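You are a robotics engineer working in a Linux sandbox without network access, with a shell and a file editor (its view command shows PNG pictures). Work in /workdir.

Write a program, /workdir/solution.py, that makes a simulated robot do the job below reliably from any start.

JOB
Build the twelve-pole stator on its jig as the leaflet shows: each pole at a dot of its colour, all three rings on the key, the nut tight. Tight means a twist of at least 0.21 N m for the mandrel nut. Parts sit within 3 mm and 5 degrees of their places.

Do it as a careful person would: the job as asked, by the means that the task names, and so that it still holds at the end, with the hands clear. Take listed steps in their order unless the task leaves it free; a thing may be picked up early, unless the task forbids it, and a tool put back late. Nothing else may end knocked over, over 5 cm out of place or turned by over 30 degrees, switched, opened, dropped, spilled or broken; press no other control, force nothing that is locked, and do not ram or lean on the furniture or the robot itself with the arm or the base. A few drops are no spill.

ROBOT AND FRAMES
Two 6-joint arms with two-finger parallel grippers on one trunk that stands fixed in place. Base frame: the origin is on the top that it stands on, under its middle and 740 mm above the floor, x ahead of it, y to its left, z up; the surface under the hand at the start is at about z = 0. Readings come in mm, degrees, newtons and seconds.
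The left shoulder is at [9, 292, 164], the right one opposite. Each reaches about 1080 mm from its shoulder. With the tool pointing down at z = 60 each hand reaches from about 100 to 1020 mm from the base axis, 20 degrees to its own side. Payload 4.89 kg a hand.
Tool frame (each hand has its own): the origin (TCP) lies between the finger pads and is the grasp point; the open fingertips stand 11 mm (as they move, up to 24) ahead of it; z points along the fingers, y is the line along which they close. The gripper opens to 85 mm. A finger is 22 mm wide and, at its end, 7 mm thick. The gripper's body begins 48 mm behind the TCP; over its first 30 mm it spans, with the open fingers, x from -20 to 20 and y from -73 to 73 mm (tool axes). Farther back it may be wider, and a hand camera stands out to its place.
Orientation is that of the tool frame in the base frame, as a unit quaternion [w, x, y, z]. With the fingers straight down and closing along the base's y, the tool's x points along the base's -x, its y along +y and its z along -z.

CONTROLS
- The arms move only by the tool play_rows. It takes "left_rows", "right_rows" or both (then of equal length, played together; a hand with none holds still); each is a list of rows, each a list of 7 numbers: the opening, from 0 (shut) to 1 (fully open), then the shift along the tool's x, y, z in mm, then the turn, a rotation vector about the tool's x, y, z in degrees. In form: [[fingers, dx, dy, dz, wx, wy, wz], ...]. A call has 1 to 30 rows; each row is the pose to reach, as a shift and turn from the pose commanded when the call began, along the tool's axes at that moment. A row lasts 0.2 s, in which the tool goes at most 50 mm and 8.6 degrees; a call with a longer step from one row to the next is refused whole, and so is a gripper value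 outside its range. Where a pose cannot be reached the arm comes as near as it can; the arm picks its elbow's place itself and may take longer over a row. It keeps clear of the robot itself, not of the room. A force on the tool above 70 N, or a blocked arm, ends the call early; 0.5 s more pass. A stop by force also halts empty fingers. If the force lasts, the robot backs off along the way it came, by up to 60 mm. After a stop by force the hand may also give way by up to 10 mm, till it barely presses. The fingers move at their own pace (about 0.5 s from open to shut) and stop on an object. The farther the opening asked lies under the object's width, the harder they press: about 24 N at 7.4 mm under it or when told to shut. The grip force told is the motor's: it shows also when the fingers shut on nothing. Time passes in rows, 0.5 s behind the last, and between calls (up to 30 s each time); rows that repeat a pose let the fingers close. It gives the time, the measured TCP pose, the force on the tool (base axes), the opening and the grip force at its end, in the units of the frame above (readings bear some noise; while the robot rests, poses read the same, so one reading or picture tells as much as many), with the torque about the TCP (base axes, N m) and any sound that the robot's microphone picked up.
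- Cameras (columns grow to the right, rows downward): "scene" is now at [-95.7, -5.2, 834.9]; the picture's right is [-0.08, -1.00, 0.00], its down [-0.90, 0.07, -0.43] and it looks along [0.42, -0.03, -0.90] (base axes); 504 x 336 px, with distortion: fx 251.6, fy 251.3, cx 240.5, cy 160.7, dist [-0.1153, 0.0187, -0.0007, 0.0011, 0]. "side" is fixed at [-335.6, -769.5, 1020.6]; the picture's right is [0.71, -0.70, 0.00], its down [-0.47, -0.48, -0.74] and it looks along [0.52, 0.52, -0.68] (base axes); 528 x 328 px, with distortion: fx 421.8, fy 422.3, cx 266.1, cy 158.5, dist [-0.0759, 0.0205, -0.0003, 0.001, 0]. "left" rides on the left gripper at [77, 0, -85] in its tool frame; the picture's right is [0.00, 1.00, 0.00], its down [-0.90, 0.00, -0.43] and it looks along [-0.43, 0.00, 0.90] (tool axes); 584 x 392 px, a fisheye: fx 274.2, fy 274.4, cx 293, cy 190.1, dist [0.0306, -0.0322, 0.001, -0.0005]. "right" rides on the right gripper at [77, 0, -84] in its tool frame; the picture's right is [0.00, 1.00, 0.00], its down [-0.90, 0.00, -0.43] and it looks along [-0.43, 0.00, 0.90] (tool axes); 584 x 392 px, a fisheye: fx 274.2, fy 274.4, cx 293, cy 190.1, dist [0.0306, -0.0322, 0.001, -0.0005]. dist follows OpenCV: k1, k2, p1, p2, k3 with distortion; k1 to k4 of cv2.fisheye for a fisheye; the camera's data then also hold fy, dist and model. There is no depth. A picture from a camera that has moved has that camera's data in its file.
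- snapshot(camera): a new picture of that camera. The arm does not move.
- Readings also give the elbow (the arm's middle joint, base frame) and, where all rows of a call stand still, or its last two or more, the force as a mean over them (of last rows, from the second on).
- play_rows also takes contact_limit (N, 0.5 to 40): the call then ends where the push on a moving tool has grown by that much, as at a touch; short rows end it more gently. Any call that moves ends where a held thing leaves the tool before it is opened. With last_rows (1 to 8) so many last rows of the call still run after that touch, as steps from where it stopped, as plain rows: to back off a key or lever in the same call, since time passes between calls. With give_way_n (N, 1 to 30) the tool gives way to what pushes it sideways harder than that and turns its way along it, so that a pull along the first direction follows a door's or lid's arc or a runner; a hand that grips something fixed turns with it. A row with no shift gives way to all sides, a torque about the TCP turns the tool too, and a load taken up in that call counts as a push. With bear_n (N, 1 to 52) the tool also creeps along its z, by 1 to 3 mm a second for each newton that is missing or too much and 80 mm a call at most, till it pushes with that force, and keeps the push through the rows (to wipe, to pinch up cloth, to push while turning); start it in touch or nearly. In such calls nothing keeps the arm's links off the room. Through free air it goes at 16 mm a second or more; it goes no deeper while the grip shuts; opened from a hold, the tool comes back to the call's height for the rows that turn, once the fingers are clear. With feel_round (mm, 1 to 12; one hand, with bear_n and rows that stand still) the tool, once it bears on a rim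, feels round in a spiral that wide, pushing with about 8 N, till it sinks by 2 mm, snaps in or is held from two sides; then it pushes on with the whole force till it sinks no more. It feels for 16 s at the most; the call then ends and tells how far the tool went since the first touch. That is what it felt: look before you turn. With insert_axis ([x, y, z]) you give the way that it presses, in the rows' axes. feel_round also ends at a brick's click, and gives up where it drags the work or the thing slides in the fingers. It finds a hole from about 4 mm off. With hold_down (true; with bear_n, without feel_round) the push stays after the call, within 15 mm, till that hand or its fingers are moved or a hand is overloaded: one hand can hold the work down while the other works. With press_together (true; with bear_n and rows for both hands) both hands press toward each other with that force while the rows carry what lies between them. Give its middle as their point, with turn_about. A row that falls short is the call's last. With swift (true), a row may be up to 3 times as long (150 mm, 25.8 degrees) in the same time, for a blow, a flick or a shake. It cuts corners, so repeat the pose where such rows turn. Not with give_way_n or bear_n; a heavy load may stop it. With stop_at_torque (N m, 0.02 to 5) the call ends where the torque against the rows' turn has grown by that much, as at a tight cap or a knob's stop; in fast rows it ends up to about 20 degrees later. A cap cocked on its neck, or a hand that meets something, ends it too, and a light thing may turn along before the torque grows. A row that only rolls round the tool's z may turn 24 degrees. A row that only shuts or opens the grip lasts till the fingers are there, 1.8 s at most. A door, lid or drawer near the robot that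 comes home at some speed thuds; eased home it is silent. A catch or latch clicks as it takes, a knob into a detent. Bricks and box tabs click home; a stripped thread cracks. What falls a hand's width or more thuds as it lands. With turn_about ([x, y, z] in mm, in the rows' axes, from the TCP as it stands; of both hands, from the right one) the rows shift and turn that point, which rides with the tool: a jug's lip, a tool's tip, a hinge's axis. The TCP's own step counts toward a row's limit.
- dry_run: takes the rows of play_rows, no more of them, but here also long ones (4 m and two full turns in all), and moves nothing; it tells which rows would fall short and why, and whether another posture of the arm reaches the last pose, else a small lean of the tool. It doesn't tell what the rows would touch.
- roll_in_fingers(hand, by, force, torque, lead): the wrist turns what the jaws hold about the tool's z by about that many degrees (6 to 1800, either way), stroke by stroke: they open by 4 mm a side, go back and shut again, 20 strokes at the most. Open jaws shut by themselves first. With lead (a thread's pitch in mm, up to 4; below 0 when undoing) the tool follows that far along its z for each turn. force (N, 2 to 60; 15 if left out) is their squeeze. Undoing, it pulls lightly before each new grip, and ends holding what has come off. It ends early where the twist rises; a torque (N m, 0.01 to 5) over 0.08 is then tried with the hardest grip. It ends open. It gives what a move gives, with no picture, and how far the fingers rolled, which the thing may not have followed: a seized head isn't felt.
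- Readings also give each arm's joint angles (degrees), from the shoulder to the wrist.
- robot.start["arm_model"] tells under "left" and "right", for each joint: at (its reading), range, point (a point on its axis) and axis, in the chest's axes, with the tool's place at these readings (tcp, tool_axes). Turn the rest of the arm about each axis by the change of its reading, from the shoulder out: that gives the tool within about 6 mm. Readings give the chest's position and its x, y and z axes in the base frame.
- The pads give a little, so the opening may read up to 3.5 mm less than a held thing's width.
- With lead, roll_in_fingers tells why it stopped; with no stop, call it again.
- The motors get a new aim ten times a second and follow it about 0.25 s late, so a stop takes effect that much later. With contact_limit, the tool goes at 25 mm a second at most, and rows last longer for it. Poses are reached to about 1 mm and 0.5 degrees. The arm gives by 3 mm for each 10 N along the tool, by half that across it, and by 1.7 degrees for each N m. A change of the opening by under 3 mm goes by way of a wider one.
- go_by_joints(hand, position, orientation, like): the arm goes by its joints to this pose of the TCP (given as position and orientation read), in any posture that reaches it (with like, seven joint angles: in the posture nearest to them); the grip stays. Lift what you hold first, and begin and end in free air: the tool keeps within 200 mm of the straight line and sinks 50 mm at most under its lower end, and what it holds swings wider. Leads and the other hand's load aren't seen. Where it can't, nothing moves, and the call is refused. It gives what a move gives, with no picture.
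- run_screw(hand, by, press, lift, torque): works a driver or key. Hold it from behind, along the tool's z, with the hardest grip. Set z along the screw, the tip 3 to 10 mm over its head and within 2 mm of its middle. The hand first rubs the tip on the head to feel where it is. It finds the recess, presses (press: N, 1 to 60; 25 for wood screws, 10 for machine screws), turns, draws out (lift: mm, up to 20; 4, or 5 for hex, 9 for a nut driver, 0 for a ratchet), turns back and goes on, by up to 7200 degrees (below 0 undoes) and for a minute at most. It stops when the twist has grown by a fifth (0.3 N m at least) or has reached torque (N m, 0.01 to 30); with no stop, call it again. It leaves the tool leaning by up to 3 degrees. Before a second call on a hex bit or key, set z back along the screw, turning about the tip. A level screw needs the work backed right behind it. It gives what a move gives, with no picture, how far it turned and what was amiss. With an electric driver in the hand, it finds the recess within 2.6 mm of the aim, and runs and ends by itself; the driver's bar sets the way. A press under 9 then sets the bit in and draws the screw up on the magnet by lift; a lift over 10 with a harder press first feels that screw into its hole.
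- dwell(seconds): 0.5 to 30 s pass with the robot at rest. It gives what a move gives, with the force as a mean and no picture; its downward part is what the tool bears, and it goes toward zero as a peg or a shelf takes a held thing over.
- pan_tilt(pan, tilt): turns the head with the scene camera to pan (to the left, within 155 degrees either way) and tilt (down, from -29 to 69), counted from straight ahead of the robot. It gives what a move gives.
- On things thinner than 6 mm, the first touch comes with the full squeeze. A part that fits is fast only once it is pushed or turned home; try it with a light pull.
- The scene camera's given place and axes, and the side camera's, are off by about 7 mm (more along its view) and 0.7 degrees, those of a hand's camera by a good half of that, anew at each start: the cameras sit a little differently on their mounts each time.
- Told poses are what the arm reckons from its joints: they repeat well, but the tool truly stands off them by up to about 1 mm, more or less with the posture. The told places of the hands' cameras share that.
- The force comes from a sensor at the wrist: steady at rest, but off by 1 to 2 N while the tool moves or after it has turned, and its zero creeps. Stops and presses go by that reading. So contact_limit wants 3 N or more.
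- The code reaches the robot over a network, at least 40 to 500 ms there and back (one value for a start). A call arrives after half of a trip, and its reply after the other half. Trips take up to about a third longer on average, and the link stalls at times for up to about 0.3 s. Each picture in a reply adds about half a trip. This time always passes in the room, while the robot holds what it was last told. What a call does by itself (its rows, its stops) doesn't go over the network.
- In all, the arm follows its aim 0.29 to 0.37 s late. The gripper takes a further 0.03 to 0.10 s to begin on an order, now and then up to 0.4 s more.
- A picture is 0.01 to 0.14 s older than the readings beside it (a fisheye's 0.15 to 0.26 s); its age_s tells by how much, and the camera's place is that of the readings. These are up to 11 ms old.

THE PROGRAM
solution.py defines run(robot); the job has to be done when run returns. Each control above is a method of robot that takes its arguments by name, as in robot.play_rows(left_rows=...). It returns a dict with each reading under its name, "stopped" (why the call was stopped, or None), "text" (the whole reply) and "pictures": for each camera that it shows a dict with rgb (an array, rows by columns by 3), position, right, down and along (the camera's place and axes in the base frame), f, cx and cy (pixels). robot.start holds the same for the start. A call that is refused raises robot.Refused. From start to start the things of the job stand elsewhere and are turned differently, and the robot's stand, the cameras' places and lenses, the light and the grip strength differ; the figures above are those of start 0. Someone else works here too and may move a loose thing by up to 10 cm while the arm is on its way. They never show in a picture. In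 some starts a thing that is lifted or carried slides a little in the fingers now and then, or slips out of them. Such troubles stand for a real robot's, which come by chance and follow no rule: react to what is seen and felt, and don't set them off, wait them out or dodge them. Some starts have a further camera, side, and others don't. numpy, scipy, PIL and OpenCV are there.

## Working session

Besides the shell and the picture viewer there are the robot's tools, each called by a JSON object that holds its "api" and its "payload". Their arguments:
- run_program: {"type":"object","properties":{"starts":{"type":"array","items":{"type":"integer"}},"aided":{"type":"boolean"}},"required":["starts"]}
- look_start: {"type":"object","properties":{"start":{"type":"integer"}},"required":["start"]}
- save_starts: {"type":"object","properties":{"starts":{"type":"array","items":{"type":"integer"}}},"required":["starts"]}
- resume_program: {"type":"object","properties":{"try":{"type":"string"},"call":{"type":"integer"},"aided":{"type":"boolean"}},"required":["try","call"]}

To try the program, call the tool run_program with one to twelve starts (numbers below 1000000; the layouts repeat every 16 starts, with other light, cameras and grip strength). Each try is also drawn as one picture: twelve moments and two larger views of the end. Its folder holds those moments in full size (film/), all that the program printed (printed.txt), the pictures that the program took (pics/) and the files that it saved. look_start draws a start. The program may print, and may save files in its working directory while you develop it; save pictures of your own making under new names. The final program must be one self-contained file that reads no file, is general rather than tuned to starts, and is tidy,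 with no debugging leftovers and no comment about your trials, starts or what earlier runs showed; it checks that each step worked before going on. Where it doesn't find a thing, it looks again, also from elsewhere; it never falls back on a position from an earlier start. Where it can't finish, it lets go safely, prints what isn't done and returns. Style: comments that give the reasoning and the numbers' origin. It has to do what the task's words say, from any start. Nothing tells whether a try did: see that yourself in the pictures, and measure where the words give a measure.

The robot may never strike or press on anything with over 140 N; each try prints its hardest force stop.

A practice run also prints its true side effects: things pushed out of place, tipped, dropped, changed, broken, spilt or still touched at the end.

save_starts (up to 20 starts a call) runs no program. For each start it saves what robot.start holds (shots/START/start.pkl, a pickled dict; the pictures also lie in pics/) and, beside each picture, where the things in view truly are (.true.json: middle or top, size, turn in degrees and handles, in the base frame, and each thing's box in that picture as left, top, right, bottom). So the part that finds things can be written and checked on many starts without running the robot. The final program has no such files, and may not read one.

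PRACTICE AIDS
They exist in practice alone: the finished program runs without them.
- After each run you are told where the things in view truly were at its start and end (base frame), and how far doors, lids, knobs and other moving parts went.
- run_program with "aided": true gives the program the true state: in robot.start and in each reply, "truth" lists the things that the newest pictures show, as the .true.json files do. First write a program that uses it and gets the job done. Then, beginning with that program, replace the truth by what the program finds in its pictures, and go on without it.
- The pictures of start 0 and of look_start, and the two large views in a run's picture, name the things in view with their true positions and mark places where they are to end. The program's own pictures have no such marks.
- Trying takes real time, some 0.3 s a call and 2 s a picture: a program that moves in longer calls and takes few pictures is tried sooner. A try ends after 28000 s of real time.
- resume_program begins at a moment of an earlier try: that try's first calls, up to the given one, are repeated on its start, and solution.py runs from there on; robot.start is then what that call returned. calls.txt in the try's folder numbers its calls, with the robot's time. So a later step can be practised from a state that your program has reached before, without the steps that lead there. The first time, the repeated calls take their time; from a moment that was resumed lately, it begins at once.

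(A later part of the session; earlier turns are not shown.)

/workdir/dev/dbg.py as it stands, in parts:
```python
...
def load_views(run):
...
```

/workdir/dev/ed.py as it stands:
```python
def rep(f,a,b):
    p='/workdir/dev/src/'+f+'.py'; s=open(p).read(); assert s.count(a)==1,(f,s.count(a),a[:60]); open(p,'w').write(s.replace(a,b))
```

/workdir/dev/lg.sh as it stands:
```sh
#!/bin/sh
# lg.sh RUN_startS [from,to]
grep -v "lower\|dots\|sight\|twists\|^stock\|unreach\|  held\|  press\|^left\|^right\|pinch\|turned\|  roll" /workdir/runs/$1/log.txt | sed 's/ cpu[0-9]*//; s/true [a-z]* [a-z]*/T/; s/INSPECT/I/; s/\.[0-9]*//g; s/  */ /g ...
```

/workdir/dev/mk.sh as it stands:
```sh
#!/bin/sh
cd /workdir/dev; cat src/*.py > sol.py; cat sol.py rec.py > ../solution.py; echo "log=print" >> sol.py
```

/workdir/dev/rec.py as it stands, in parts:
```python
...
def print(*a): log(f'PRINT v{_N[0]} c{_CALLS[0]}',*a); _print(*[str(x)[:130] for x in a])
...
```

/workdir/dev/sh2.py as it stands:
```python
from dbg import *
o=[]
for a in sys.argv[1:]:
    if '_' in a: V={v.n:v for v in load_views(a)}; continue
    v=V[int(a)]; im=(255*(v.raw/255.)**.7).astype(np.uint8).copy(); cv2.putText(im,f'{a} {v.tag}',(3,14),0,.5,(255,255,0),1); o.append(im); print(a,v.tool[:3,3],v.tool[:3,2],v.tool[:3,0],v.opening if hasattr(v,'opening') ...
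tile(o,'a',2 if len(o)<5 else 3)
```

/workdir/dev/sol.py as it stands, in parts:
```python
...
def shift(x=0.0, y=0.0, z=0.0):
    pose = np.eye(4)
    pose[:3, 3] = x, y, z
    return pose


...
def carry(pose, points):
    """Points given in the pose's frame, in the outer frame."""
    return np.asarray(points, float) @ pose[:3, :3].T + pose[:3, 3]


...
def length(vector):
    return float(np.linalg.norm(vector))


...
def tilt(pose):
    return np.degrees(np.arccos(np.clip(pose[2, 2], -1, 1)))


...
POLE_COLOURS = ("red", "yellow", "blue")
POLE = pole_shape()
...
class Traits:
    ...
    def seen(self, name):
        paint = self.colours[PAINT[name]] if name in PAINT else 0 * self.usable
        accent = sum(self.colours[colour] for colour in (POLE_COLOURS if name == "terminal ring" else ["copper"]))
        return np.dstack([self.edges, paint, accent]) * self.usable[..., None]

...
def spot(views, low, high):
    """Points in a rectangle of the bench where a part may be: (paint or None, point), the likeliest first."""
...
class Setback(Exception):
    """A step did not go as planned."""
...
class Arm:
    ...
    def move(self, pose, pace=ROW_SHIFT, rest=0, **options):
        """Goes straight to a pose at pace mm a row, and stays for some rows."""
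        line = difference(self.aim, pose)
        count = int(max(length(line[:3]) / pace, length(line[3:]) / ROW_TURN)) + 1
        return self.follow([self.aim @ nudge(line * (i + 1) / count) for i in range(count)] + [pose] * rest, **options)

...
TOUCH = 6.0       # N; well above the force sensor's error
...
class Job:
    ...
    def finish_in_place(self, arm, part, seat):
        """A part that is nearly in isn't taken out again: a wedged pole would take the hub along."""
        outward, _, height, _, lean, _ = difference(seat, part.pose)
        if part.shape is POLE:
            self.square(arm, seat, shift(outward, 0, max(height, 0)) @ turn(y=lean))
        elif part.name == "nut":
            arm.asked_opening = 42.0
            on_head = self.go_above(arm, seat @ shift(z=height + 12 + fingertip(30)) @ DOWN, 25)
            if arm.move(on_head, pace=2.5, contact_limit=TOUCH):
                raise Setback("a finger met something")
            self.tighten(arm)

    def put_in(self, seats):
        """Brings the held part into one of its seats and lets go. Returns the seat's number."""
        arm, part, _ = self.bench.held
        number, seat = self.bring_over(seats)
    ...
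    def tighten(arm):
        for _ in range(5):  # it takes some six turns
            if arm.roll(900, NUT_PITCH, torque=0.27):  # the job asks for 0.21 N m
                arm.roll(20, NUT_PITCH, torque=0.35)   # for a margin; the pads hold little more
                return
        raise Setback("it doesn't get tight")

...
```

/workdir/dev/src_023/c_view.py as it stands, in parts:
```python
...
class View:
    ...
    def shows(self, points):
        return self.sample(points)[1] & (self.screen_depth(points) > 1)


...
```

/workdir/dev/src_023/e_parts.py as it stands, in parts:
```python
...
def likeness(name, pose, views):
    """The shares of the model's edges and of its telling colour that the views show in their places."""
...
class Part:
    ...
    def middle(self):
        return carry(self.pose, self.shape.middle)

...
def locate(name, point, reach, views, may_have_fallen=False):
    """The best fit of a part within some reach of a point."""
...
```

```bash
cd /workdir; for s in 16 34; do grep -v "^stock\|unreach" runs/025_start$s/log.txt | grep -A13 "ROLL INT" | sed 's/ cpu[0-9]*//; s/true .*//; s/stopped in //; s/array//' | cut -c1-130; echo; done; grep -B4 -A1 "fell short" runs/025_start38/log.txt | grep -v "^stock" | cut -c1-170
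```

```text
PRINT v200 c1949 nut: ROLL INTERRUPTED
comb v205 [('nut', ([275., -30.,  85.]), 3, 0.73, '
  roll [276.1 -30.6 109.5] fingers rolled: 16.0|strokes: 2|stopped: the twist at the wrist rose to the torque asked for
  roll [276.1 -30.8 109.4] fingers rolled: 20.0|strokes: 1
PRINT v205 c1980 nut: row 5 (left hand): the held thing left the tool
comb v210 [('nut', ([276., -30.,  85.]), 3, 0.7, '
  roll [275.8 -30.3 110. ] fingers rolled: 16.0|strokes: 2|stopped: the twist at the wrist rose to the torque asked for
  roll [275.9 -30.5 110. ] fingers rolled: 20.0|strokes: 1
PRINT v210 c2007 nut: row 5 (left hand): the held thing left the tool
comb v215 [('nut', ([275., -30.,  84.]), 2, 0.76, '
  roll [275.6 -30.3 109.4] fingers rolled: 16.0|strokes: 2|stopped: the twist at the wrist rose to the torque asked for
  roll [275.7 -30.5 109.3] fingers rolled: 20.0|strokes: 2
PRINT v215 c2034 nut: row 3 (left hand): the force on the tool passed its limit at 70 N (the readings are from after the stop)
comb v220 [('nut', ([276., -30.,  85.]), 3, 0.68, '

PRINT v232 c1688 nut: ROLL INTERRUPTED
comb v237 [('nut', ([225., -30.,  85.]), 2, 0.83, '
  roll [225.5 -30.2 109.9] fingers rolled: 0.0|strokes: 2|stopped: the twist at the wrist rose to the torque asked for
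  roll [225.6 -30.2 109.8] fingers rolled: 0.0|strokes: 2|stopped: the twist at the wrist rose to the torque asked for
PRINT v237 c1719 nut: row 5 (left hand): the held thing left the tool
comb v242 [('nut', ([225., -30.,  85.]), 2, 0.85, '
  roll [224.9 -30.1 109.7] fingers rolled: 0.0|strokes: 2|stopped: the twist at the wrist rose to the torque asked for
  roll [224.9 -30.1 109.7] fingers rolled: 0.0|strokes: 2|stopped: the twist at the wrist rose to the torque asked for
PRINT v242 c1746 nut: row 4 (left hand): the force on the tool passed its limit at 70 N (the readings are from after the stop)
comb v247 [('nut', ([225., -30.,  84.]), 2, 0.86, '
  roll [225.2 -30.2 108.5] fingers rolled: 0.0|strokes: 2|stopped: the twist at the wrist rose to the torque asked for
  roll [225.5 -30.4 108.6] fingers rolled: 20.0|strokes: 2
PRINT v247 c1773 nut: row 4 (left hand): the force on the tool passed its limit at 70 N (the readings are from after the stop)
comb v252 [('nut', ([225., -30.,  85.]), 2, 0.85, '

  grasp c122 [ 0.24  0.   24.83] slant 0 0 57.9 69.0 True
  held 0.2 [-0.1  0.1 -0.1] 0.3 [1.3  0.59] TRUE v25 [ 0.2 -1.   1. ] yaw 0 t0
  dots 8 [ 0.04 -0.12]
SLIPPED hub 79.01433388560329 19.2
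PRINT v26 c132 hub: the left arm fell short
PRINT v26 c135 hub: the left arm fell short
```

```bash
cd /workdir; sh dev/lg.sh 025_start38 | grep -A24 "blue: DROPPED"; cat runs/025_start*/log.txt | grep "  lift" | tr -d '[]' | awk '{print int($4)}' | sort -n | uniq -c | tr '\n' ';'
```

```text
PRINT v124 blue: DROPPED at [-47 -24 164]
comb v129 [('star ring', ([ 450, -162, 5]), 1, 1, 'T [449, -162, 5] y-157 t0')]
I v131 left blue [ 297 -311 25] 42 0 T [297, -312, 25] y42 t0
 lift [ 0 -0 -1 ]
 grasp [ 0 0 56] slant 0 0 20 31 True
I v148 right blue [73 41 8] 96 90 T [74, 40, 9] y95 t90
PRINT v149 blue: it has moved
PRINT v163 blue: it is not where it was
PRINT v177 blue: it is not where it was
PRINT v181 blue: it is not where it was
PRINT v195 blue: it is not where it was
I v209 right blue [74 41 9] 96 90 T [74, 40, 9] y95 t90
PRINT v210 blue: it has moved
PRINT v224 blue: it is not where it was
I v238 right blue [74 41 9] 96 90 T [74, 40, 9] y95 t90
PRINT v239 blue: it has moved
PRINT v253 blue: it is not where it was
PRINT v267 blue: it is not where it was
I v281 right blue [73 41 8] 96 91 T [74, 40, 9] y95 t90
PRINT v282 blue: it has moved
PRINT v286 blue: it is not where it was
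PRINT v300 blue: it is not where it was
PRINT v314 blue: it is not where it was
PRINT v318 blue: it is not where it was
I v332 right blue [74 41 9] 96 89 T [74, 40, 9] y95 t90
      5 -4;      5 -3;     13 -2;     91 -1;     21 0;
```

```bash
cd /workdir/dev; sed -n '/^class Part/,/^def find_keyway/p' src/e_parts.py; grep -A6 "fell short" ../runs/025_start38/log.txt | grep -v "^stock" | cut -c1-170 | tail -6; sed -n 126,140p ../runs/025_start38/calls.txt | tr '\n' ';'; OMP_NUM_THREADS=1 python sh2.py 025_start38 146 147 148 161 162 176
```

```text
class Part:
    """A part as fitted to some views, from a first guess at its pose."""

    def __init__(self, name, guess, views, leeway=(20, 20, 3, 5, 5, 20), **options):
        self.name, self.shape = name, SHAPES[name]
        if name in ("flange", "nut"):  # their outlines don't tell their turn
            leeway = (*leeway[:5], 0.01)
        if name == "hub" and tilt(guess) > 90:  # its two faces look alike
            guess = guess @ shift(z=self.shape.height) @ turn(x=180)
        self.pose, self.score = fit(self.shape, guess, views, leeway, **options)
        self.edges, self.colour = likeness(name, self.pose, views)
        # True fits score above 0.9, and show half of their edges and of their colour.
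        self.convincing = self.score > 0.6 and self.edges > 0.35 and self.colour > 0.35
        self.merit = self.score * self.edges * min(self.colour, 0.8) * (1 if tilt(self.pose) < 45 else 0.85)  # in doubt, it stands
        self.certain = self.shape is POLE or self.merit > 0.6  # false fits of the round parts reach 0.5

    @property
    def middle(self):
        return carry(self.pose, self.shape.middle)

    def shows_in(self, view):
        """False if the view has the part's place in sight, but not the part."""
        return view.shows(carry(self.pose, self.shape.corners)[None]).mean() < 0.5 or min(likeness(self.name, self.pose, [view])) > 0.27

    def refitted(self, views):
        """A closer fit. A part that is nearly upright stands flat."""
        if tilt(self.pose) > (7 if self.name == "nut" else 2.5):  # the small, round nut's tilt is hard to see
            return Part(self.name, self.pose, views, FREE, stages=(1.0,))
        flat = shift(*self.middle) @ turn(z=heading(self.pose)) @ shift(*-self.shape.middle)
        return Part(self.name, flat, views, (20, 20, 3, 0.05, 0.05, 20), stages=(1.0,))

    def blocks(self):
        """The part as obstacles."""
        if self.shape is POLE:
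            return [block((-10.3, -11.3, 0), (10.3, 11.3, 41.4), self.pose), block((-16, -12, 7), (14, 12, 28), self.pose)]
        return drum(self.shape.corners[:, 0].max(), 0, max(self.shape.height, 18), self.pose)  # 18: the terminal posts


def fit_anyhow(name, middles, views, count=4):
    """The likeliest fits of a part in any attitude, with its middle near one of the given ones."""
    shape, centre = SHAPES[name], middles.mean((0, 1))
    span = np.linalg.norm(middles - centre, axis=-1).max() + shape.radius + 8
    traits = [Traits(view, centre, span, 1.3) for view in views]
    parts, guesses = [], search(name, traits, middles, lying_anyhow(name))[:count]
    if shape is not POLE:  # most likely it lies flat, on one side or the other
        guesses += [search(name, traits, middles, [turn(x=angle) @ attitude for attitude in standing(name)])[0]
                    for angle in (0, 180)]
    for guess in guesses:
        middle = carry(guess, shape.middle)
        traits = [Traits(view, middle, shape.radius + 16, 1.0) for view in views]
        for step in (12, 5):
            nearby = [attitude_of(guess) @ turn(*angles) for angles in itertools.product((0, -step, step), repeat=3)]
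            guess = search(name, traits, layers(middle, 6, 1.0, middle[2] + np.arange(-6, 7, 3)), nearby)[0]
        parts.append(Part(name, guess, views, FREE))
    if shape is POLE:  # it looks much the same end for end, about the middle of its steel or of its bobbin
        best = max(parts, key=lambda part: part.merit).pose
        parts += [Part(name, best @ shift(z=2 * z) @ turn(x=180), views, FREE) for z in (17.5, 20.7)]
    return parts


def locate(name, point, reach, views, may_have_fallen=False):
    """The best fit of a part within some reach of a point."""
    shape = SHAPES[name]
    traits = [Traits(view, np.append(point[:2], shape.height / 2), 1.3 * reach + shape.radius + 8, 1.0) for view in views]
    heights = shape.height / 2 + np.array([0, 4])  # a tray is 4 mm thick
    guesses = search(name, traits, layers(point, reach, 1.0, heights), standing(name))
    others = [guess for guess in guesses if apart(guess, guesses[0])[1] > 40]
    parts = [Part(name, guess, views) for guess in guesses[:1] + others[:1]]
    if may_have_fallen:
        parts += fit_anyhow(name, layers(point, reach + 8, 1.5, max(point[2], 18) + np.arange(-12, 9, 4)), views)
    return max(parts, key=lambda part: part.merit)


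def find_keyway(part, views):
PRINT v26 c135 hub: the left arm fell short
comb v31 [('hub', array([275., -36.,  77.]), 30, 0.8, 'true slotted hub [275.0, -36.0, 76.0] y87.0 t30')]
INSPECT v33 c159 cpu53 left hub [274.82 -36.32  76.21] 178 30 true slotted hub [275.0, -36.0, 76.0] y87.0 t30
  lift [ 0.2 -0.6 -3.3]
  grasp c170 [-0.   -3.23 24.1 ] slant 15 15 57.9 69.0 True
  held 0.2 [ 0.2  0.  -0.6] 0.2 [1.52 0.69] TRUE v34 [0.6 0.5 0.3] yaw 0 t0
126 203.9 s play_rows;127 205.0 s go_by_joints;128 205.3 s snapshot;129 209.4 s play_rows;130 211.0 s play_rows;131 212.9 s play_rows;132 215.8 s play_rows;133 216.3 s dry_run;134 216.7 s dry_run;135 221.5 s play_rows;136 221.8 s dry_run;137 223.7 s play_rows;138 224.0 s snapshot;139 224.4 s dry_run;140 227.5 s play_rows;146 [ 68.8  35.8 129.7] [-0.07 -0.07 -0.99] [ 0.73  0.68 -0.1 ] 
147 [ 95.7  40.9 128.8] [-0.34  0.01 -0.94] [ 0.94 -0.03 -0.34] 
148 [105.2  27.3  67.8] [-0.52  0.16 -0.84] [-0.85 -0.21  0.49] 
161 [ 69.5  35.4 129.5] [-0.08 -0.07 -0.99] [ 0.73  0.68 -0.11] 
162 [ 87.1  28.7 193.9] [-0.07  0.08 -0.99] [ 0.68 -0.73 -0.11] 
176 [ 87.3  28.4 194.5] [-0.07  0.07 -0.99] [ 0.68 -0.73 -0.1 ] 
```

View /workdir/pics/a.png

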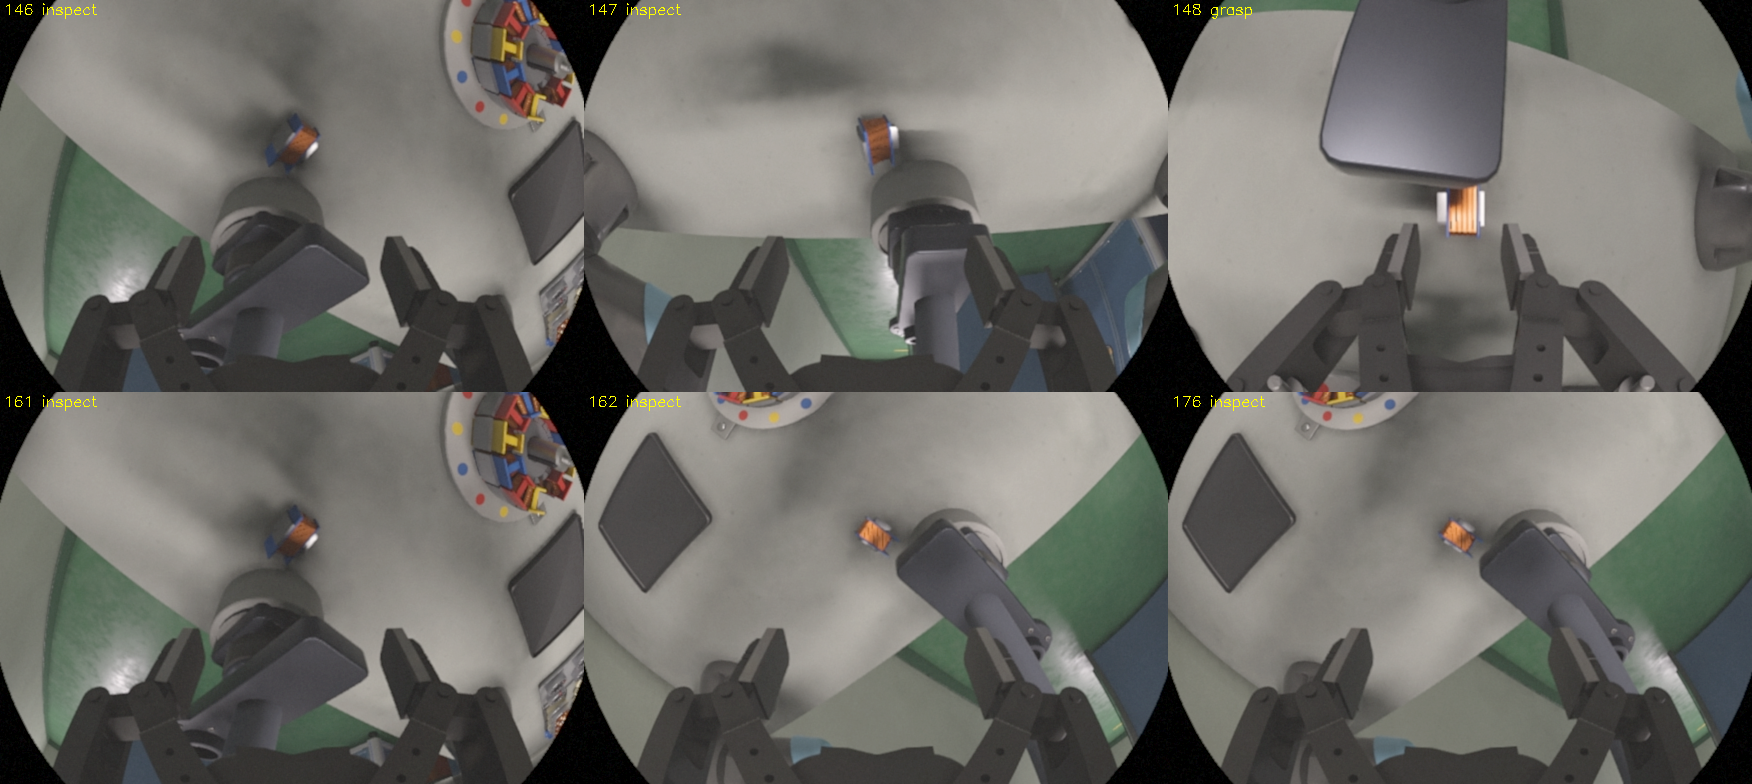

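```bash
cd /workdir/dev; sed -n '/^def likeness/,/^class Part/p' src/e_parts.py; sed -n '1,/^class Traits/p' src/e_parts.py | head -60; cat > u2.py <<'E'
from dbg import *
V={v.n:v for v in load_views('025_start38')}
for ns in ((146,147),(161,162),(175,176),(179,180)):
    vs=[V[n] for n in ns]; p=locate('blue',np.array([74,40,9.]),12,vs,True)
    print(ns,p.middle.round(),round(tilt(p.pose)),np.round([p.score,p.edges,p.colour],2),[np.round(likeness('blue',p.pose,[v]),2) for v in vs+[V[148]]])
E
OMP_NUM_THREADS=1 python u2.py
cat > ../solution.py <<'E'
def run(robot):
    def show(r): print(r.get('stopped'), r['left_position'], r['left_width'], r['left_wrist_force'], [l for l in r['text'].split('\n') if not l.startswith(('left_','right_','chest','head'))])
    show(robot.start)
    show(robot.play_rows(left_rows=[[62/85,0,0,0,0,0,0]]*3))
    show(robot.play_rows(left_rows=[[62/85,0,0,-10*i,0,0,0] for i in range(1,5)]))
E
```

```text
def likeness(name, pose, views):
    """The shares of the model's edges and of its telling colour that the views show in their places."""
    shape, shown, in_sight = SHAPES[name], np.zeros(4), np.zeros(4)
    for view in views:
        traits = Traits(view, carry(pose, shape.middle), shape.radius, 0.7)
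        expected = traits.expected(name, pose)
        shown += (expected * traits.seen(name)).sum((0, 1))
        in_sight += (expected ** 2 * traits.usable[..., None]).sum((0, 1))
    # An accent that is out of sight counts as shown.
    edges, paint, accent = (np.add.reduceat(shown, [0, 2, 3]) + [0, 0, 5]) / (np.add.reduceat(in_sight, [0, 2, 3]) + 5)
    if name == "terminal ring" and tilt(pose) < 90:  # only its posts tell which side is up
        return edges, min(paint, 2 * accent)
    return edges, paint if name in PAINT else accent if name == "star ring" else 1.0


class Part:
# ---------------------------------------------------------------- finding the parts

PAINT = {"terminal ring": "green", **{colour: colour for colour in POLE_COLOURS}}


def edge_field(picture, faint):
    """Each pixel's edge direction as cosine and sine of twice its angle, so that it
    doesn't matter which side is darker. Faint edges and soft shadows count little."""
    sharp = cv2.GaussianBlur(picture, (0, 0), 0.7) - 0.8 * cv2.GaussianBlur(picture, (0, 0), 2.5)
    dx, dy = (cv2.Sobel(sharp, cv2.CV_32F, *order, scale=1 / 8) for order in ((1, 0), (0, 1)))
    xx, yy, xy = (np.einsum("ijk,ijk->ij", *pair) for pair in ((dx, dx), (dy, dy), (dx, dy)))
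    nearby = cv2.GaussianBlur(xx + yy, (0, 0), 2)
    return np.dstack([xx - yy, 2 * xy]) / (xx + yy + 0.5 * nearby + faint ** 2)[..., None]


class Traits:
(146, 147) [74. 41.  9.] 90 [1.38 0.6  0.64] [array([0.54, 0.61]), array([0.67, 0.69]), array([0.78, 0.19])]
(161, 162) [74. 41. 10.] 90 [0.97 0.51 0.48] [array([0.51, 0.58]), array([0.49, 0.11]), array([0.72, 0.19])]
(175, 176) [74. 41.  9.] 89 [1.01 0.54 0.53] [array([0.53, 0.64]), array([0.56, 0.16]), array([0.77, 0.18])]
(179, 180) [74. 41.  9.] 90 [1.44 0.64 0.58] [array([0.69, 0.75]), array([0.54, 0.07]), array([0.78, 0.19])]
```

{"api": "resume_program", "payload": {"try": "025_start38", "call": 131}}

```text
start 38: the program ran to its end; ended at 218 s after 2 calls; force stops 0; side effects: none; picture: runs/026_start38/film.png
truly, at the start (base frame, mm): slotted hub middle [427.0, 29.0, 10.0], turned 147.0 degrees; red pole middle [307.0, -265.0, 25.0], turned 180.0 degrees; yellow pole middle [391.0, 329.0, 22.0], turned -157.0 degrees; blue pole middle [312.0, 229.0, 25.0], turned 89.0 degrees; red pole middle [172.0, -40.0, 21.0], turned -87.0 degrees; yellow pole middle [325.0, 84.0, 21.0], turned -131.0 degrees; blue pole middle [142.0, -219.0, 21.0], turned 128.0 degrees; red pole middle [148.0, 14.0, 21.0], turned -178.0 degrees; yellow pole middle [356.0, 214.0, 25.0], turned 164.0 degrees; blue pole middle [297.0, -312.0, 25.0], turned 42.0 degrees; red pole middle [45.0, 150.0, 21.0], turned -100.0 degrees; yellow pole middle [239.0, -265.0, 25.0], turned 180.0 degrees; blue pole middle [397.0, -71.0, 21.0], turned 4.0 degrees; locking flange middle [475.0, -75.0, 9.0], turned 96.0 degrees; star ring middle [449.0, -162.0, 5.0], turned -157.0 degrees; terminal ring middle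 [421.0, -283.0, 9.0], turned 118.0 degrees
truly, at the end (base frame, mm): slotted hub middle [275.0, -36.0, 76.0], turned 87.0 degrees; red pole middle [307.0, -265.0, 25.0], turned 180.0 degrees; yellow pole middle [391.0, 329.0, 22.0], turned -157.0 degrees; blue pole middle [312.0, 229.0, 25.0], turned 89.0 degrees; red pole middle [172.0, -40.0, 21.0], turned -87.0 degrees; yellow pole middle [325.0, 84.0, 21.0], turned -131.0 degrees; blue pole middle [142.0, -219.0, 21.0], turned 128.0 degrees; red pole middle [148.0, 14.0, 21.0], turned -178.0 degrees; yellow pole middle [356.0, 214.0, 25.0], turned 164.0 degrees; blue pole middle [297.0, -312.0, 25.0], turned 42.0 degrees; red pole middle [45.0, 150.0, 21.0], turned -100.0 degrees; yellow pole middle [239.0, -265.0, 25.0], turned 180.0 degrees; blue pole middle [397.0, -71.0, 21.0], turned 4.0 degrees; locking flange middle [475.0, -75.0, 9.0], turned 96.0 degrees; star ring middle [449.0, -162.0, 5.0], turned -157.0 degrees; terminal ring middle [421.0, -283.0, 9.0], turned 118.0 degrees
None [275.3, -22.2, 113.8] 19.2 [-3.1, 38.5, 32.0] ['t: 212.9', "left joints allow a turn about the tool's z of: [40.0, -300.0]"]
None [275.4, -19.1, 121.1] 62.7 [0.4, -0.2, 0.0] ['t: 215.8', "left hand out of reach, approached as far as the arm can: row 1 (row 1: the arm can't take that pose from this posture; short by 0.0 mm and 3.0 degrees)", "left joints allow a turn about the tool's z of: [40.0, -300.0]"]
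None [274.5, -33.9, 143.8] 62.7 [0.4, 0.1, -0.5] ['t: 217.6', "left joints allow a turn about the tool's z of: [40.0, -300.0]"]
```

```bash
cd /workdir/dev; sh mk.sh; sed -n '/^def spot/,$p' src/e_parts.py;  sed -n '/^class Traits/,/def expected/p' src/e_parts.py; sed -n '/^def tints/,/^def /p' src/c_view.py
```

```text
def spot(views, low, high):
    """Points in a rectangle of the bench where a part may be: (paint or None, point), the likeliest first."""
    tile, pitch, spots = 96.0, 1.6, []
    disc = (np.hypot(*np.mgrid[-8:9, -8:9]) < 8).astype(np.float32)  # about a pole's width
    for centre in level_grid(np.add(low, tile / 2), high, tile, 15).reshape(-1, 3):
        traits = [Traits(view, centre, 118, pitch) for view in best_views(views, centre, 3)]
        points = layers(centre, tile / 2 + 12, pitch, [2])
        # The flange's model answers to all three rings. The bars are half of what true parts reach.
        for name, bar in {"red": 0.12, "yellow": 0.12, "blue": 0.12, "flange": 0.3, "nut": 0.38, "hub": 0.17}.items():
            if name in POLE_COLOURS:
                trials = [[(trait.colours[name] * trait.usable, disc) for trait in traits]]
            else:
                trials = [[(trait.seen(name), trait.expected(name, attitude)) for trait in traits]
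                          for attitude in standing(name)[::2]]
            share, middles = np.zeros(points.shape[:2]), points + SHAPES[name].middle
            for trial in trials if traits else ():
                sums = sum(cv2.dilate(trait.match(trait.spectrum(seen), expected, trait.offsets(middles)), None)
                           for trait, (seen, expected) in zip(traits, trial))
                share = np.maximum(share, sums[..., 0] / np.maximum(sums[..., 1], 0.4 * sums[..., 1].max() + 1))
            share = cv2.GaussianBlur(share, (0, 0), 0.8)
            peaks = ((share > bar) & (share == ndimage.maximum_filter(share, 25)))[1:-1, 1:-1]
            spots += [(value / bar, PAINT.get(name), point)
                      for value, point in zip(share[1:-1, 1:-1][peaks], points[1:-1, 1:-1][peaks])]
    return [entry[1:] for entry in sorted(spots, key=lambda entry: -entry[0])]


def identify(paint, point, views):
    """The part at a spotted point, or None."""
    near = best_views(views, point, 5)
    for hand in dict.fromkeys(view.hand for view in near):  # one arm's views at a time: the two differ by up to 2 mm
        own = [view for view in near if view.hand == hand][:3]
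        if paint:
            fits = [locate(paint, point, 14, own)]
            fits += [] if fits[0].convincing else [locate(paint, point, 14, own[:2], may_have_fallen=True)]
        else:
            fits = [locate(name, point, 10, own) for name in SHAPES if name not in POLE_COLOURS]
        fits = [part for part in fits if part.convincing]
        if fits:
            # The steel parts' models fit the coloured rings nearly as well as their own do.
            return max(fits, key=lambda part: ("ring" in part.name, part.merit))
    return None


def find_parts(views, low, high, is_free):
    """The parts that the views show in a rectangle of the bench, where is_free(point) allows one."""
    parts, tried = [], []
    for paint, point in spot(views, low, high):
        known = [length((part.middle - point)[:2]) < part.shape.radius for part in parts]
        known += [other == paint and length(place - point) < 8 for other, place in tried]
        if is_free(point) and not any(known):
            tried.append((paint, point))
            part = identify(paint, point, views)
            if part and all(length(part.middle - other.middle) > 15 for other in parts):
                parts.append(part)
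    return parts


# Weights of red, green and blue that answer to a paint, but neither to grey nor to copper.
TINTS = {"red": (1, -2, 1), "yellow": (-1, 2, -1), "blue": (-1, 0, 1)}


def twisted(angle):
    """A pole's turn about its dovetail."""
    return shift(-13) @ turn(z=angle) @ shift(13)


def twist_of(name, seat, views):
    """A seated pole's twist, from above: the angle at which the painted edges of its
    bridge and its outer flange run best along the rows and columns of a grid."""
    grid = level_grid((-7, -10), (13.5, 10), 0.4, 39.5)

    def sharpness(angle, view):
        rgb = view.sample(carry(seat @ twisted(angle), grid))[0]
        paint = ndimage.gaussian_filter((np.sqrt(rgb.clip(0)) @ TINTS[name]).clip(0), 0.8)
        bridge, flange = paint[:34, 10:-10].mean(0), paint[32:].mean(1)
        return (np.diff(bridge) ** 2).sum() + (np.diff(flange) ** 2).sum()

    return float(max(np.arange(-10, 10.1, 0.5), key=lambda angle: sum(sharpness(angle, view) for view in views)))


def shows_in_seat(part, view):
    """Whether a view from above shows a part in its seat. A pole's empty seat shows the grey plate."""
    if part.shape is POLE:
        colours = colour_maps(view.sample(carry(part.pose, level_grid((-7, -6), (7, 6), 0.5, 36)))[0])
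        log('  sight', (colours[part.name] + colours["copper"]).mean().round(2))
        return (colours[part.name] + colours["copper"]).mean() > 0.4
    found = Part(part.name, part.pose, [view], (3, 3, 0.3, 0.2, 0.2, 10))
    log('  sight', part.name[:4], difference(part.pose, found.pose)[[0,1,5]].round(1), np.array([found.score, found.edges, found.colour]))
    return found.convincing and all(np.less(apart(found.pose, part.pose), (3, 5)))


class Traits:
    """What a view shows round a point, and what a model would show there: edges, paint and accents."""

    def __init__(self, view, point, span, pitch):
        self.pitch = max(pitch, length(point - view.camera[:3, 3]) / view.focal[0])
        size = int(span / self.pitch) * 2 + 3
        self.patch = Patch(view, point, 2 * size, self.pitch / 2)
        rgb = cv2.resize(self.patch.rgb, (size, size), interpolation=cv2.INTER_AREA)
        hidden = grow(~self.patch.inside | (self.patch.screen < self.patch.distance), 3)
        self.usable = (~hidden[::2, ::2]).astype(np.float32)
        self.colours = colour_maps(rgb)
        self.edges = edge_field(np.log(rgb.clip(0) + 15), 0.015)

    def spectrum(self, picture):
        return fft.rfft2(np.atleast_3d(picture).transpose(2, 0, 1), (fft.next_fast_len(len(self.usable), True),) * 2)

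    def seen(self, name):
        paint = self.colours[PAINT[name]] if name in PAINT else 0 * self.usable
        accent = sum(self.colours[colour] for colour in (POLE_COLOURS if name == "terminal ring" else ["copper"]))
        return np.dstack([self.edges, paint, accent]) * self.usable[..., None]

    def expected(self, name, attitude):
```

```bash
cd /workdir/dev; sed -n '/^def colour_maps/,/^def /p' src/c_view.py; sed -n '/^def load_views/,/^def /p' dbg.py; cat > u3.py <<'E'
from dbg import *
import os
cases=[]
for run in sorted(os.listdir('../runs')):
    if run[:3] not in('017','018','024','025'): continue
    fs=sorted(glob.glob(f'../runs/{run}/v*_search_round.pkl'))
    if not fs: continue
    V={v.n:v for v in load_views(run) if v.tag=='search_round'}; seen=[]
    for n in V:
        if n-1 in V or n+1 not in V: continue
        vs=[V[n],V[n+1]]
        for t in vs[1].truth or []:
            c=np.array(t['centre'])
            if 'pole' in t['name'] and t['tilt']>45 and all(v.shows(c[None,None]).all() for v in vs) and all(length(c-s)>10 for s in seen) and length(c-vs[0].camera[:3,3])<430:
                seen.append(c); cases.append((run,n,t,vs))
pickle.dump(cases,open('lying.pkl','wb')); print(len(cases))
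for run,n,t,vs in cases:
    c=np.array(t['centre']); name=t['name'].split()[0]
    sp=[p for p,pt in spot(vs,c[:2]-48,c[:2]+48) if length((pt-c)[:2])<22]
    p=locate(name,c,14,vs,True)
    print(run,n,name,c,sp,round(length(p.middle-c)),np.round([p.score,p.edges,p.colour],2),[round(float(likeness(o,p.pose,vs)[1]),2) for o in POLE_COLOURS])
E
OMP_NUM_THREADS=1 timeout 560 python u3.py
```

```text
def colour_maps(rgb):
    """For each colour, how surely each pixel has it (0 to 1)."""
    hue, saturation, value = cv2.split(cv2.cvtColor(cv2.GaussianBlur(rgb, (0, 0), 0.7).clip(0), cv2.COLOR_RGB2HSV))
    vivid = np.clip((saturation * value / (value + 12) - 0.16) / 0.14, 0, 1)  # 12 hushes the grain in the dark
    return {name: vivid * np.clip(((high - low) / 2 - np.abs(wrap(hue - (low + high) / 2))) / 6 + 0.5, 0, 1)
            for name, (low, high) in HUES.items()}


def level_grid(low, high, pitch, z):
def load_views(run):
    folder=sorted(glob.glob(f'/workdir/runs/{run}*'))[0]; out=[]
    for f in sorted(glob.glob(folder+'/v*.pkl')):
        d=pickle.load(open(f,'rb')); v=View.__new__(View); v.__dict__.update(d); v.raw=d['rgb']; v.rgb=balanced(d['rgb'].astype(np.float32))
        v.tag=os.path.basename(f)[5:-4]; v.n=int(os.path.basename(f)[1:4])
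        m=f'{folder}/mount_{v.hand}.pkl'
        if os.path.exists(m):
            mount,v.jig=pickle.load(open(m,'rb'))
            if v.tag=='cal': v.camera=v.tool@mount
        if 'screens' not in d:
            if not out: st=pickle.load(open(f'/workdir/shots/{int(folder.split("start")[1])}/start.pkl','rb')); leaf=leaflet_block(find_leaflet(Cell.fixed_view(st['pictures']['scene'])))
            v.screens=[block(*b,v.tool) for b in gripper_boxes(v.opening)[:-1]]+MAST+[rod((60,y,0),(60,y,170),62) for y in (420,-420)]+[leaf]
        out.append(v)
    return out
def true_pose(t):
32
017_start8 86 yellow [230. -57.  15.] ['yellow'] 1 [1.72 0.69 0.57] [0.0, 0.57, 0.0]
018_start10 36 red [396. 145.  15.] ['red'] 4 [1.55 0.68 0.99] [0.99, 0.0, 0.0]
018_start13 69 yellow [265.  46.  15.] ['yellow'] 7 [1.96 0.71 1.  ] [0.0, 1.0, 0.0]
018_start14 77 yellow [277. -53.  56.] ['yellow'] 2 [1.07 0.4  0.97] [0.0, 0.97, 0.0]
018_start14 95 blue [285.  10.  53.] ['blue', 'blue'] 1 [1.38 0.59 0.82] [0.01, 0.0, 0.82]
018_start15 40 red [173. 135.  15.] ['red', 'red'] 2 [1.94 0.67 0.81] [0.81, 0.0, 0.0]
018_start15 127 blue [ 201. -104.   15.] ['blue', None] 3 [1.71 0.56 0.75] [0.0, 0.0, 0.75]
018_start5 187 blue [303.  63.  16.] ['blue', 'red'] 3 [1.41 0.73 0.89] [0.01, 0.0, 0.89]
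018_start5 187 red [421. -62.   9.] ['red'] 2 [1.78 0.66 0.93] [0.93, 0.0, 0.0]
024_start19 48 red [168. 116.   9.] ['red'] 2 [1.98 0.61 0.76] [0.76, 0.0, 0.0]
024_start19 103 blue [311. 158.  13.] ['blue', 'red'] 2 [1.76 0.68 0.72] [0.0, 0.0, 0.72]
024_start21 59 yellow [246.  82.  18.] ['yellow'] 4 [1.67 0.76 0.99] [0.0, 0.99, 0.0]
024_start21 83 yellow [268. 125.  13.] ['yellow'] 2 [2.18 0.66 0.87] [0.0, 0.87, 0.0]
025_start16 37 red [109. -93.   9.] ['red'] 7 [2.37 0.65 0.82] [0.82, 0.0, 0.0]
025_start16 37 yellow [283.  92.  21.] ['yellow', 'yellow'] 3 [1.78 0.76 1.06] [0.0, 1.06, 0.0]
025_start16 55 red [117. 253.  15.] ['red'] 2 [1.75 0.69 0.95] [0.95, 0.0, 0.0]
025_start16 109 yellow [ 400. -153.   18.] ['yellow'] 2 [1.73 0.71 0.9 ] [0.0, 0.9, 0.0]
025_start16 141 blue [321. 131.  21.] ['blue', 'red'] 2 [1.61 0.74 0.91] [0.02, 0.0, 0.91]
025_start21 58 red [190. -96.  15.] ['red'] 3 [2.06 0.65 0.49] [0.49, 0.0, 0.0]
025_start21 73 red [ 271. -155.   14.] ['red'] 2 [1.21 0.64 0.97] [0.97, 0.0, 0.0]
025_start21 105 yellow [373. 144.  21.] ['yellow'] 3 [1.51 0.54 0.65] [0.0, 0.65, 0.0]
025_start21 185 blue [ 269. -349.   21.] ['blue', 'red'] 3 [1.87 0.69 0.91] [0.0, 0.0, 0.91]
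025_start23 30 red [111. -74.  15.] ['red'] 2 [2.3  0.72 0.88] [0.88, 0.0, 0.0]
025_start23 89 yellow [306. 436.  15.] ['yellow'] 4 [0.99 0.54 0.72] [0.0, 0.72, 0.0]
025_start23 106 yellow [403. 484.  15.] ['yellow'] 3 [1.75 0.74 0.9 ] [0.0, 0.9, 0.0]
025_start23 136 blue [172.  19.  15.] ['blue', 'red'] 1 [1.97 0.69 0.56] [0.0, 0.0, 0.56]
025_start23 141 blue [207.  81.   9.] ['blue', 'red'] 3 [2.02 0.76 0.7 ] [0.0, 0.0, 0.7]
025_start34 43 red [ 89. -21.  15.] ['red', None] 8 [1.76 0.55 0.68] [0.68, 0.0, 0.0]
025_start34 69 red [ 276. -141.    9.] ['red'] 2 [2.03 0.56 0.74] [0.74, 0.0, 0.0]
025_start34 69 blue [337. -81.  15.] ['blue'] 3 [1.52 0.7  0.9 ] [0.0, 0.0, 0.9]
025_start34 149 blue [ 184. -152.   19.] ['blue'] 3 [1.91 0.7  0.75] [0.0, 0.0, 0.75]
025_start38 149 blue [74. 40.  9.] ['blue'] 3 [1.25 0.44 0.29] [0.07, 0.0, 0.29]
```

```bash
cd /workdir/dev; cat > p4.py <<'E'
from ed import rep
rep('e_parts','''        # True fits score above 0.9, and show half of their edges and of their colour.
        self.convincing = self.score > 0.6 and self.edges > 0.35 and self.colour > 0.35
        self.merit = self.score * self.edges * min(self.colour, 0.8) * (1 if tilt(self.pose) < 45 else 0.85)  # in doubt, it stands
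''','''        # True fits score above 0.9, and show half of their edges and of their colour.
        # Of a lying pole's bobbin only thin edges may show, whose colour is washed out.
        lies = tilt(self.pose) > 45
        self.convincing = self.score > 0.6 and self.edges > 0.35 and self.colour > (0.2 if lies and self.shape is POLE else 0.35)
        self.merit = self.score * self.edges * min(self.colour, 0.8) * (0.85 if lies else 1)  # in doubt, it stands
''')
rep('e_parts','''        return view.shows(carry(self.pose, self.shape.corners)[None]).mean() < 0.5 or min(likeness(self.name, self.pose, [view])) > 0.27
''','''        if view.shows(carry(self.pose, self.shape.corners)[None]).mean() < 0.5:
            return True
        edges, colour = likeness(self.name, self.pose, [view])
        return edges > 0.45 or min(edges, colour) > 0.27
''')
rep('j_job','''            if arm.move(on_head, pace=2.5, contact_limit=TOUCH):
                raise Setback("a finger met something")
            self.tighten(arm)
''','''            try:
                if arm.move(on_head, pace=2.5, contact_limit=TOUCH):
                    raise Setback("a finger met something")
                self.tighten(arm)
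            finally:
                arm.move(shift(z=25) @ on_head, pace=10)
''')
E
python p4.py; sh mk.sh; sh lg.sh 025_start23 | grep -v " lift" | tail -14; tail -3 ../runs/025_start23/log.txt | cut -c1-200; ls ../runs/025_start23 | grep -v "^v[0-9]"; ls -l --time-style=full-iso ../runs/025_start*/log.txt | awk '{print $7,$9}'; df -h /workdir | tail -1; du -sh ../runs
```

```text
PRINT v157 blue: no grip on it is in reach
PRINT v157 blue: no grip on it is in reach
PRINT v157 blue: no grip on it is in reach
PRINT v157 blue: no grip on it is in reach
PRINT v157 blue: no grip on it is in reach
PRINT v157 blue: no grip on it is in reach
PRINT v157 blue: no grip on it is in reach
PRINT v157 blue: no grip on it is in reach
PRINT v157 blue: no grip on it is in reach
PRINT v157 blue: no grip on it is in reach
PRINT v157 blue: no grip on it is in reach
PRINT v157 Stopped: the blue part could not be built in
PRINT v157 Not built in: 2 x blue pole, 1 x flange, 1 x star ring, 1 x terminal ring, 1 x nut
END 1722
PRINT v157 c1266 Stopped: the blue part could not be built in.
PRINT v157 c1266 Not built in: 2 x blue pole, 1 x flange, 1 x star ring, 1 x terminal ring, 1 x nut
END cpu 1722
log.txt
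mount_left.pkl
mount_right.pkl
pics
printed.txt
solution.py
15:30:46.810189586 ../runs/025_start16/log.txt
15:34:04.565997448 ../runs/025_start21/log.txt
15:26:50.332617072 ../runs/025_start23/log.txt
15:28:28.727091574 ../runs/025_start34/log.txt
15:27:41.734386559 ../runs/025_start38/log.txt
/dev/vda        252G  9.7G   72G  12% /
8.0G	../runs
```

```bash
cd /workdir/dev; sh lg.sh 025_start21 | grep -v " lift" | grep -A22 "^I .* flange" | head -30; echo; sh lg.sh 025_start34 | grep -v " lift" | grep -A14 "red: DROPPED";  sh lg.sh 025_start34 | grep -v " lift" | grep -B3 -A3 "no grip"
```

```text
I v203 left flange [410 260 8] 19 0 T [410, 260, 9] y-72 t0
 grasp [ 0 0 32] slant 0 0 34 44 True
PRINT v204 flange:  10 (left hand): the held thing left the tool
comb v206 [('flange', ([425, 316, 2]), 177, 0, 'T [425, 314, 9] y36 t180')]
I v218 left flange [425 313 7] -53 180 T [425, 314, 9] y36 t180
PRINT v219 flange: a finger met something
I v223 left flange [429 322 8] -53 179 T [429, 323, 9] y35 t180
PRINT v224 flange: a finger met something
comb v226 [('flange', ([427, 330, 7]), 174, 1, 'T [426, 330, 9] y35 t180')]
I v228 left flange [426 330 7] -53 179 T [426, 330, 9] y35 t180
PRINT v229 flange: a finger met something
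comb v231 [('flange', ([424, 332, 8]), 176, 1, 'T [424, 332, 9] y35 t180')]
I v233 left flange [424 331 7] -53 180 T [424, 332, 9] y35 t180
PRINT v234 flange: a finger met something
comb v236 [('flange', ([419, 331, 8]), 172, 1, 'T [419, 331, 9] y34 t180')]
I v238 left flange [419 331 7] 17 179 T [419, 331, 9] y34 t180
 grasp [ 2 -3 -14 ] slant 165 16 56 67 False
PRINT v239 flange:  9 (left hand): the held thing left the tool
comb v241 [('flange', ([442, 350, 6]), 176, 0, 'T [442, 350, 9] y35 t180')]
I v243 left flange [442 349 7] -53 179 T [442, 350, 9] y35 t180
 grasp [ 7 12 -6] slant 120 61 56 67 False
 set down [420 240 29]
I v246 left flange [394 225 8] 162 0 T [394, 226, 9] y71 t0
 grasp [-0 -0 32] slant 0 0 34 44 True
SLIPPED flange 72 0
PRINT v248 flange: SLIPPED
comb v253 [('flange', ([275, -30, 47]), 1, 0, 'T [275, -30, 47] y90 t0')]
I v257 right star ring [369 -74 4] 80 0 T [370, -75, 5] y-10 t0
 grasp [-0 -0 22] slant 0 0 54 65 True
I v263 right terminal ring [ 456 -299 4] 98 0 T [456, -300, 9] y7 t0

PRINT v69 red: DROPPED at [ 35 -29 165]
I v73 left red [ 276 -140 9] 45 90 T [276, -141, 9] y45 t90
PRINT v74 red: a finger met something
comb v79 [('blue', ([338, -80, 10]), 89, 0, 'T [337, -81, 15] y87 t90')]
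I v81 left red [ 276 -140 9] 45 90 T [276, -141, 9] y45 t90
PRINT v82 red: a finger met something
comb v87 [('blue', ([337, -81, 12]), 89, 0, 'T [337, -81, 15] y87 t90')]
I v89 left red [ 276 -140 9] 45 90 T [276, -141, 9] y45 t90
PRINT v90 red: a finger met something
comb v95 [('blue', ([338, -81, 12]), 89, 0, 'T [337, -81, 15] y87 t90')]
I v97 left red [ 276 -140 10] 45 90 T [276, -141, 9] y45 t90
 grasp [ 8 15 20 ] slant 90 15 42 52 False
 set down [ 200 -220 14]
I v100 left red [ 200 -220 13] 44 90 T [199, -221, 13] y44 t90
 grasp [-1 22 28] slant 45 47 29 41 False
PRINT v185 blue: it is not where it was
I v189 left blue [ 255 -326 24] -180 0 T [257, -327, 25] y-180 t0
 grasp [ 0 0 57] slant 0 0 20 31 True
PRINT v205 flange: no grip on it is in reach
I v207 left flange [365 243 8] 95 0 T [365, 244, 9] y5 t0
 grasp [-0 0 32] slant 0 0 33 44 True
SLIPPED flange 90 0
```

```bash
cd /workdir/dev; grep -v "^stock" ../runs/025_start23/log.txt | grep -m3 -B9 "no grip" | sed 's/ cpu[0-9]*//; s/array//' | cut -c1-200; grep "^stock" ../runs/025_start23/log.txt | tail -1; echo; grep -v "^stock" ../runs/025_start34/log.txt | grep -m1 -B3 -A1 "no grip" | cut -c1-170; grep "^stock" ../runs/025_start34/log.txt | tail -4 | cut -c1-200; OMP_NUM_THREADS=1 python sh2.py 025_start21 218 223 025_start34 73 025_start23 156
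```

```text
  sight 1.0
  sight 0.98
  sight 0.73
  sight 0.71
  twists 155 [-0.5, 0.0, 0.5, 1.5, -1.5, -4.0, -0.5, 1.0, 1.0, 0.0] [' -1 t0', ' 0 t0', ' 1 t0', ' 1 t0', ' -2 t0', ' -4 t0', ' 0 t0', ' 0 t0', ' 1 t0', ' 0 t0']
  twists 156 [0.0, 0.0, 1.0, 1.5, -1.5, -4.0, 0.0, 1.0, 1.0, 0.0] [' -1 t0', ' 0 t0', ' 1 t0', ' 1 t0', ' -2 t0', ' -4 t0', ' 0 t0', ' 0 t0', ' 1 t0', ' 0 t0']
  pinch 1.9 [-0.09  0.53  0.35] T [ 0.5 -1.   0. ] yaw -4 t0
  turned 1.9 [-0.11  0.29  0.12] T [-0.2 -0.3  0. ] yaw 0 t0
PRINT v157 c1266 checking the poles: there is no view from above
PRINT v157 c1266 blue: no grip on it is in reach
PRINT v157 c1266 blue: no grip on it is in reach
PRINT v157 c1266 blue: no grip on it is in reach
stock 7 blue 206,81 t88 m0.9; blue 314,-355 t1 m0.5; blue 360,-205 t1 m0.6; star 462,-131 t1 m1.7; flan 407,-16 t0 m0.8; term 458,-249 t1 m1.3; nut 539,-317 t3 m1.5

  sight 0.73
  sight 0.77
  twists 193 [-1.0, -0.5, -1.5, -1.0, -0.5, -0.5, 0.0, 2.0, 1.0, 0.5, -0.5, 0.5] 
PRINT v205 c1461 flange: no grip on it is in reach
INSPECT v207 c1476 cpu339 left flange [365.82 243.75   8.68] 95 0 true locking flange [365.0, 244.0, 9.0] y5.0 t0
stock 1 flan 167,583 t7 m0.3
stock 1 flan 167,583 t7 m0.3
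stock 1 flan 167,583 t7 m0.3
stock 1 flan 167,583 t7 m0.3
218 [405.1 266.8  43.3] [ 0.35  0.8  -0.5 ] [0.19 0.46 0.87] 
223 [447.9 274.7  44.4] [-0.31  0.8  -0.51] [-0.21  0.46  0.86] 
73 [ 292.4 -177.5   60. ] [-0.37  0.63 -0.68] [-0.63  0.37  0.68] 
156 [228.4  -8.4 114.5] [ 0.24 -0.12 -0.96] [ 0.87 -0.41  0.27] 
```

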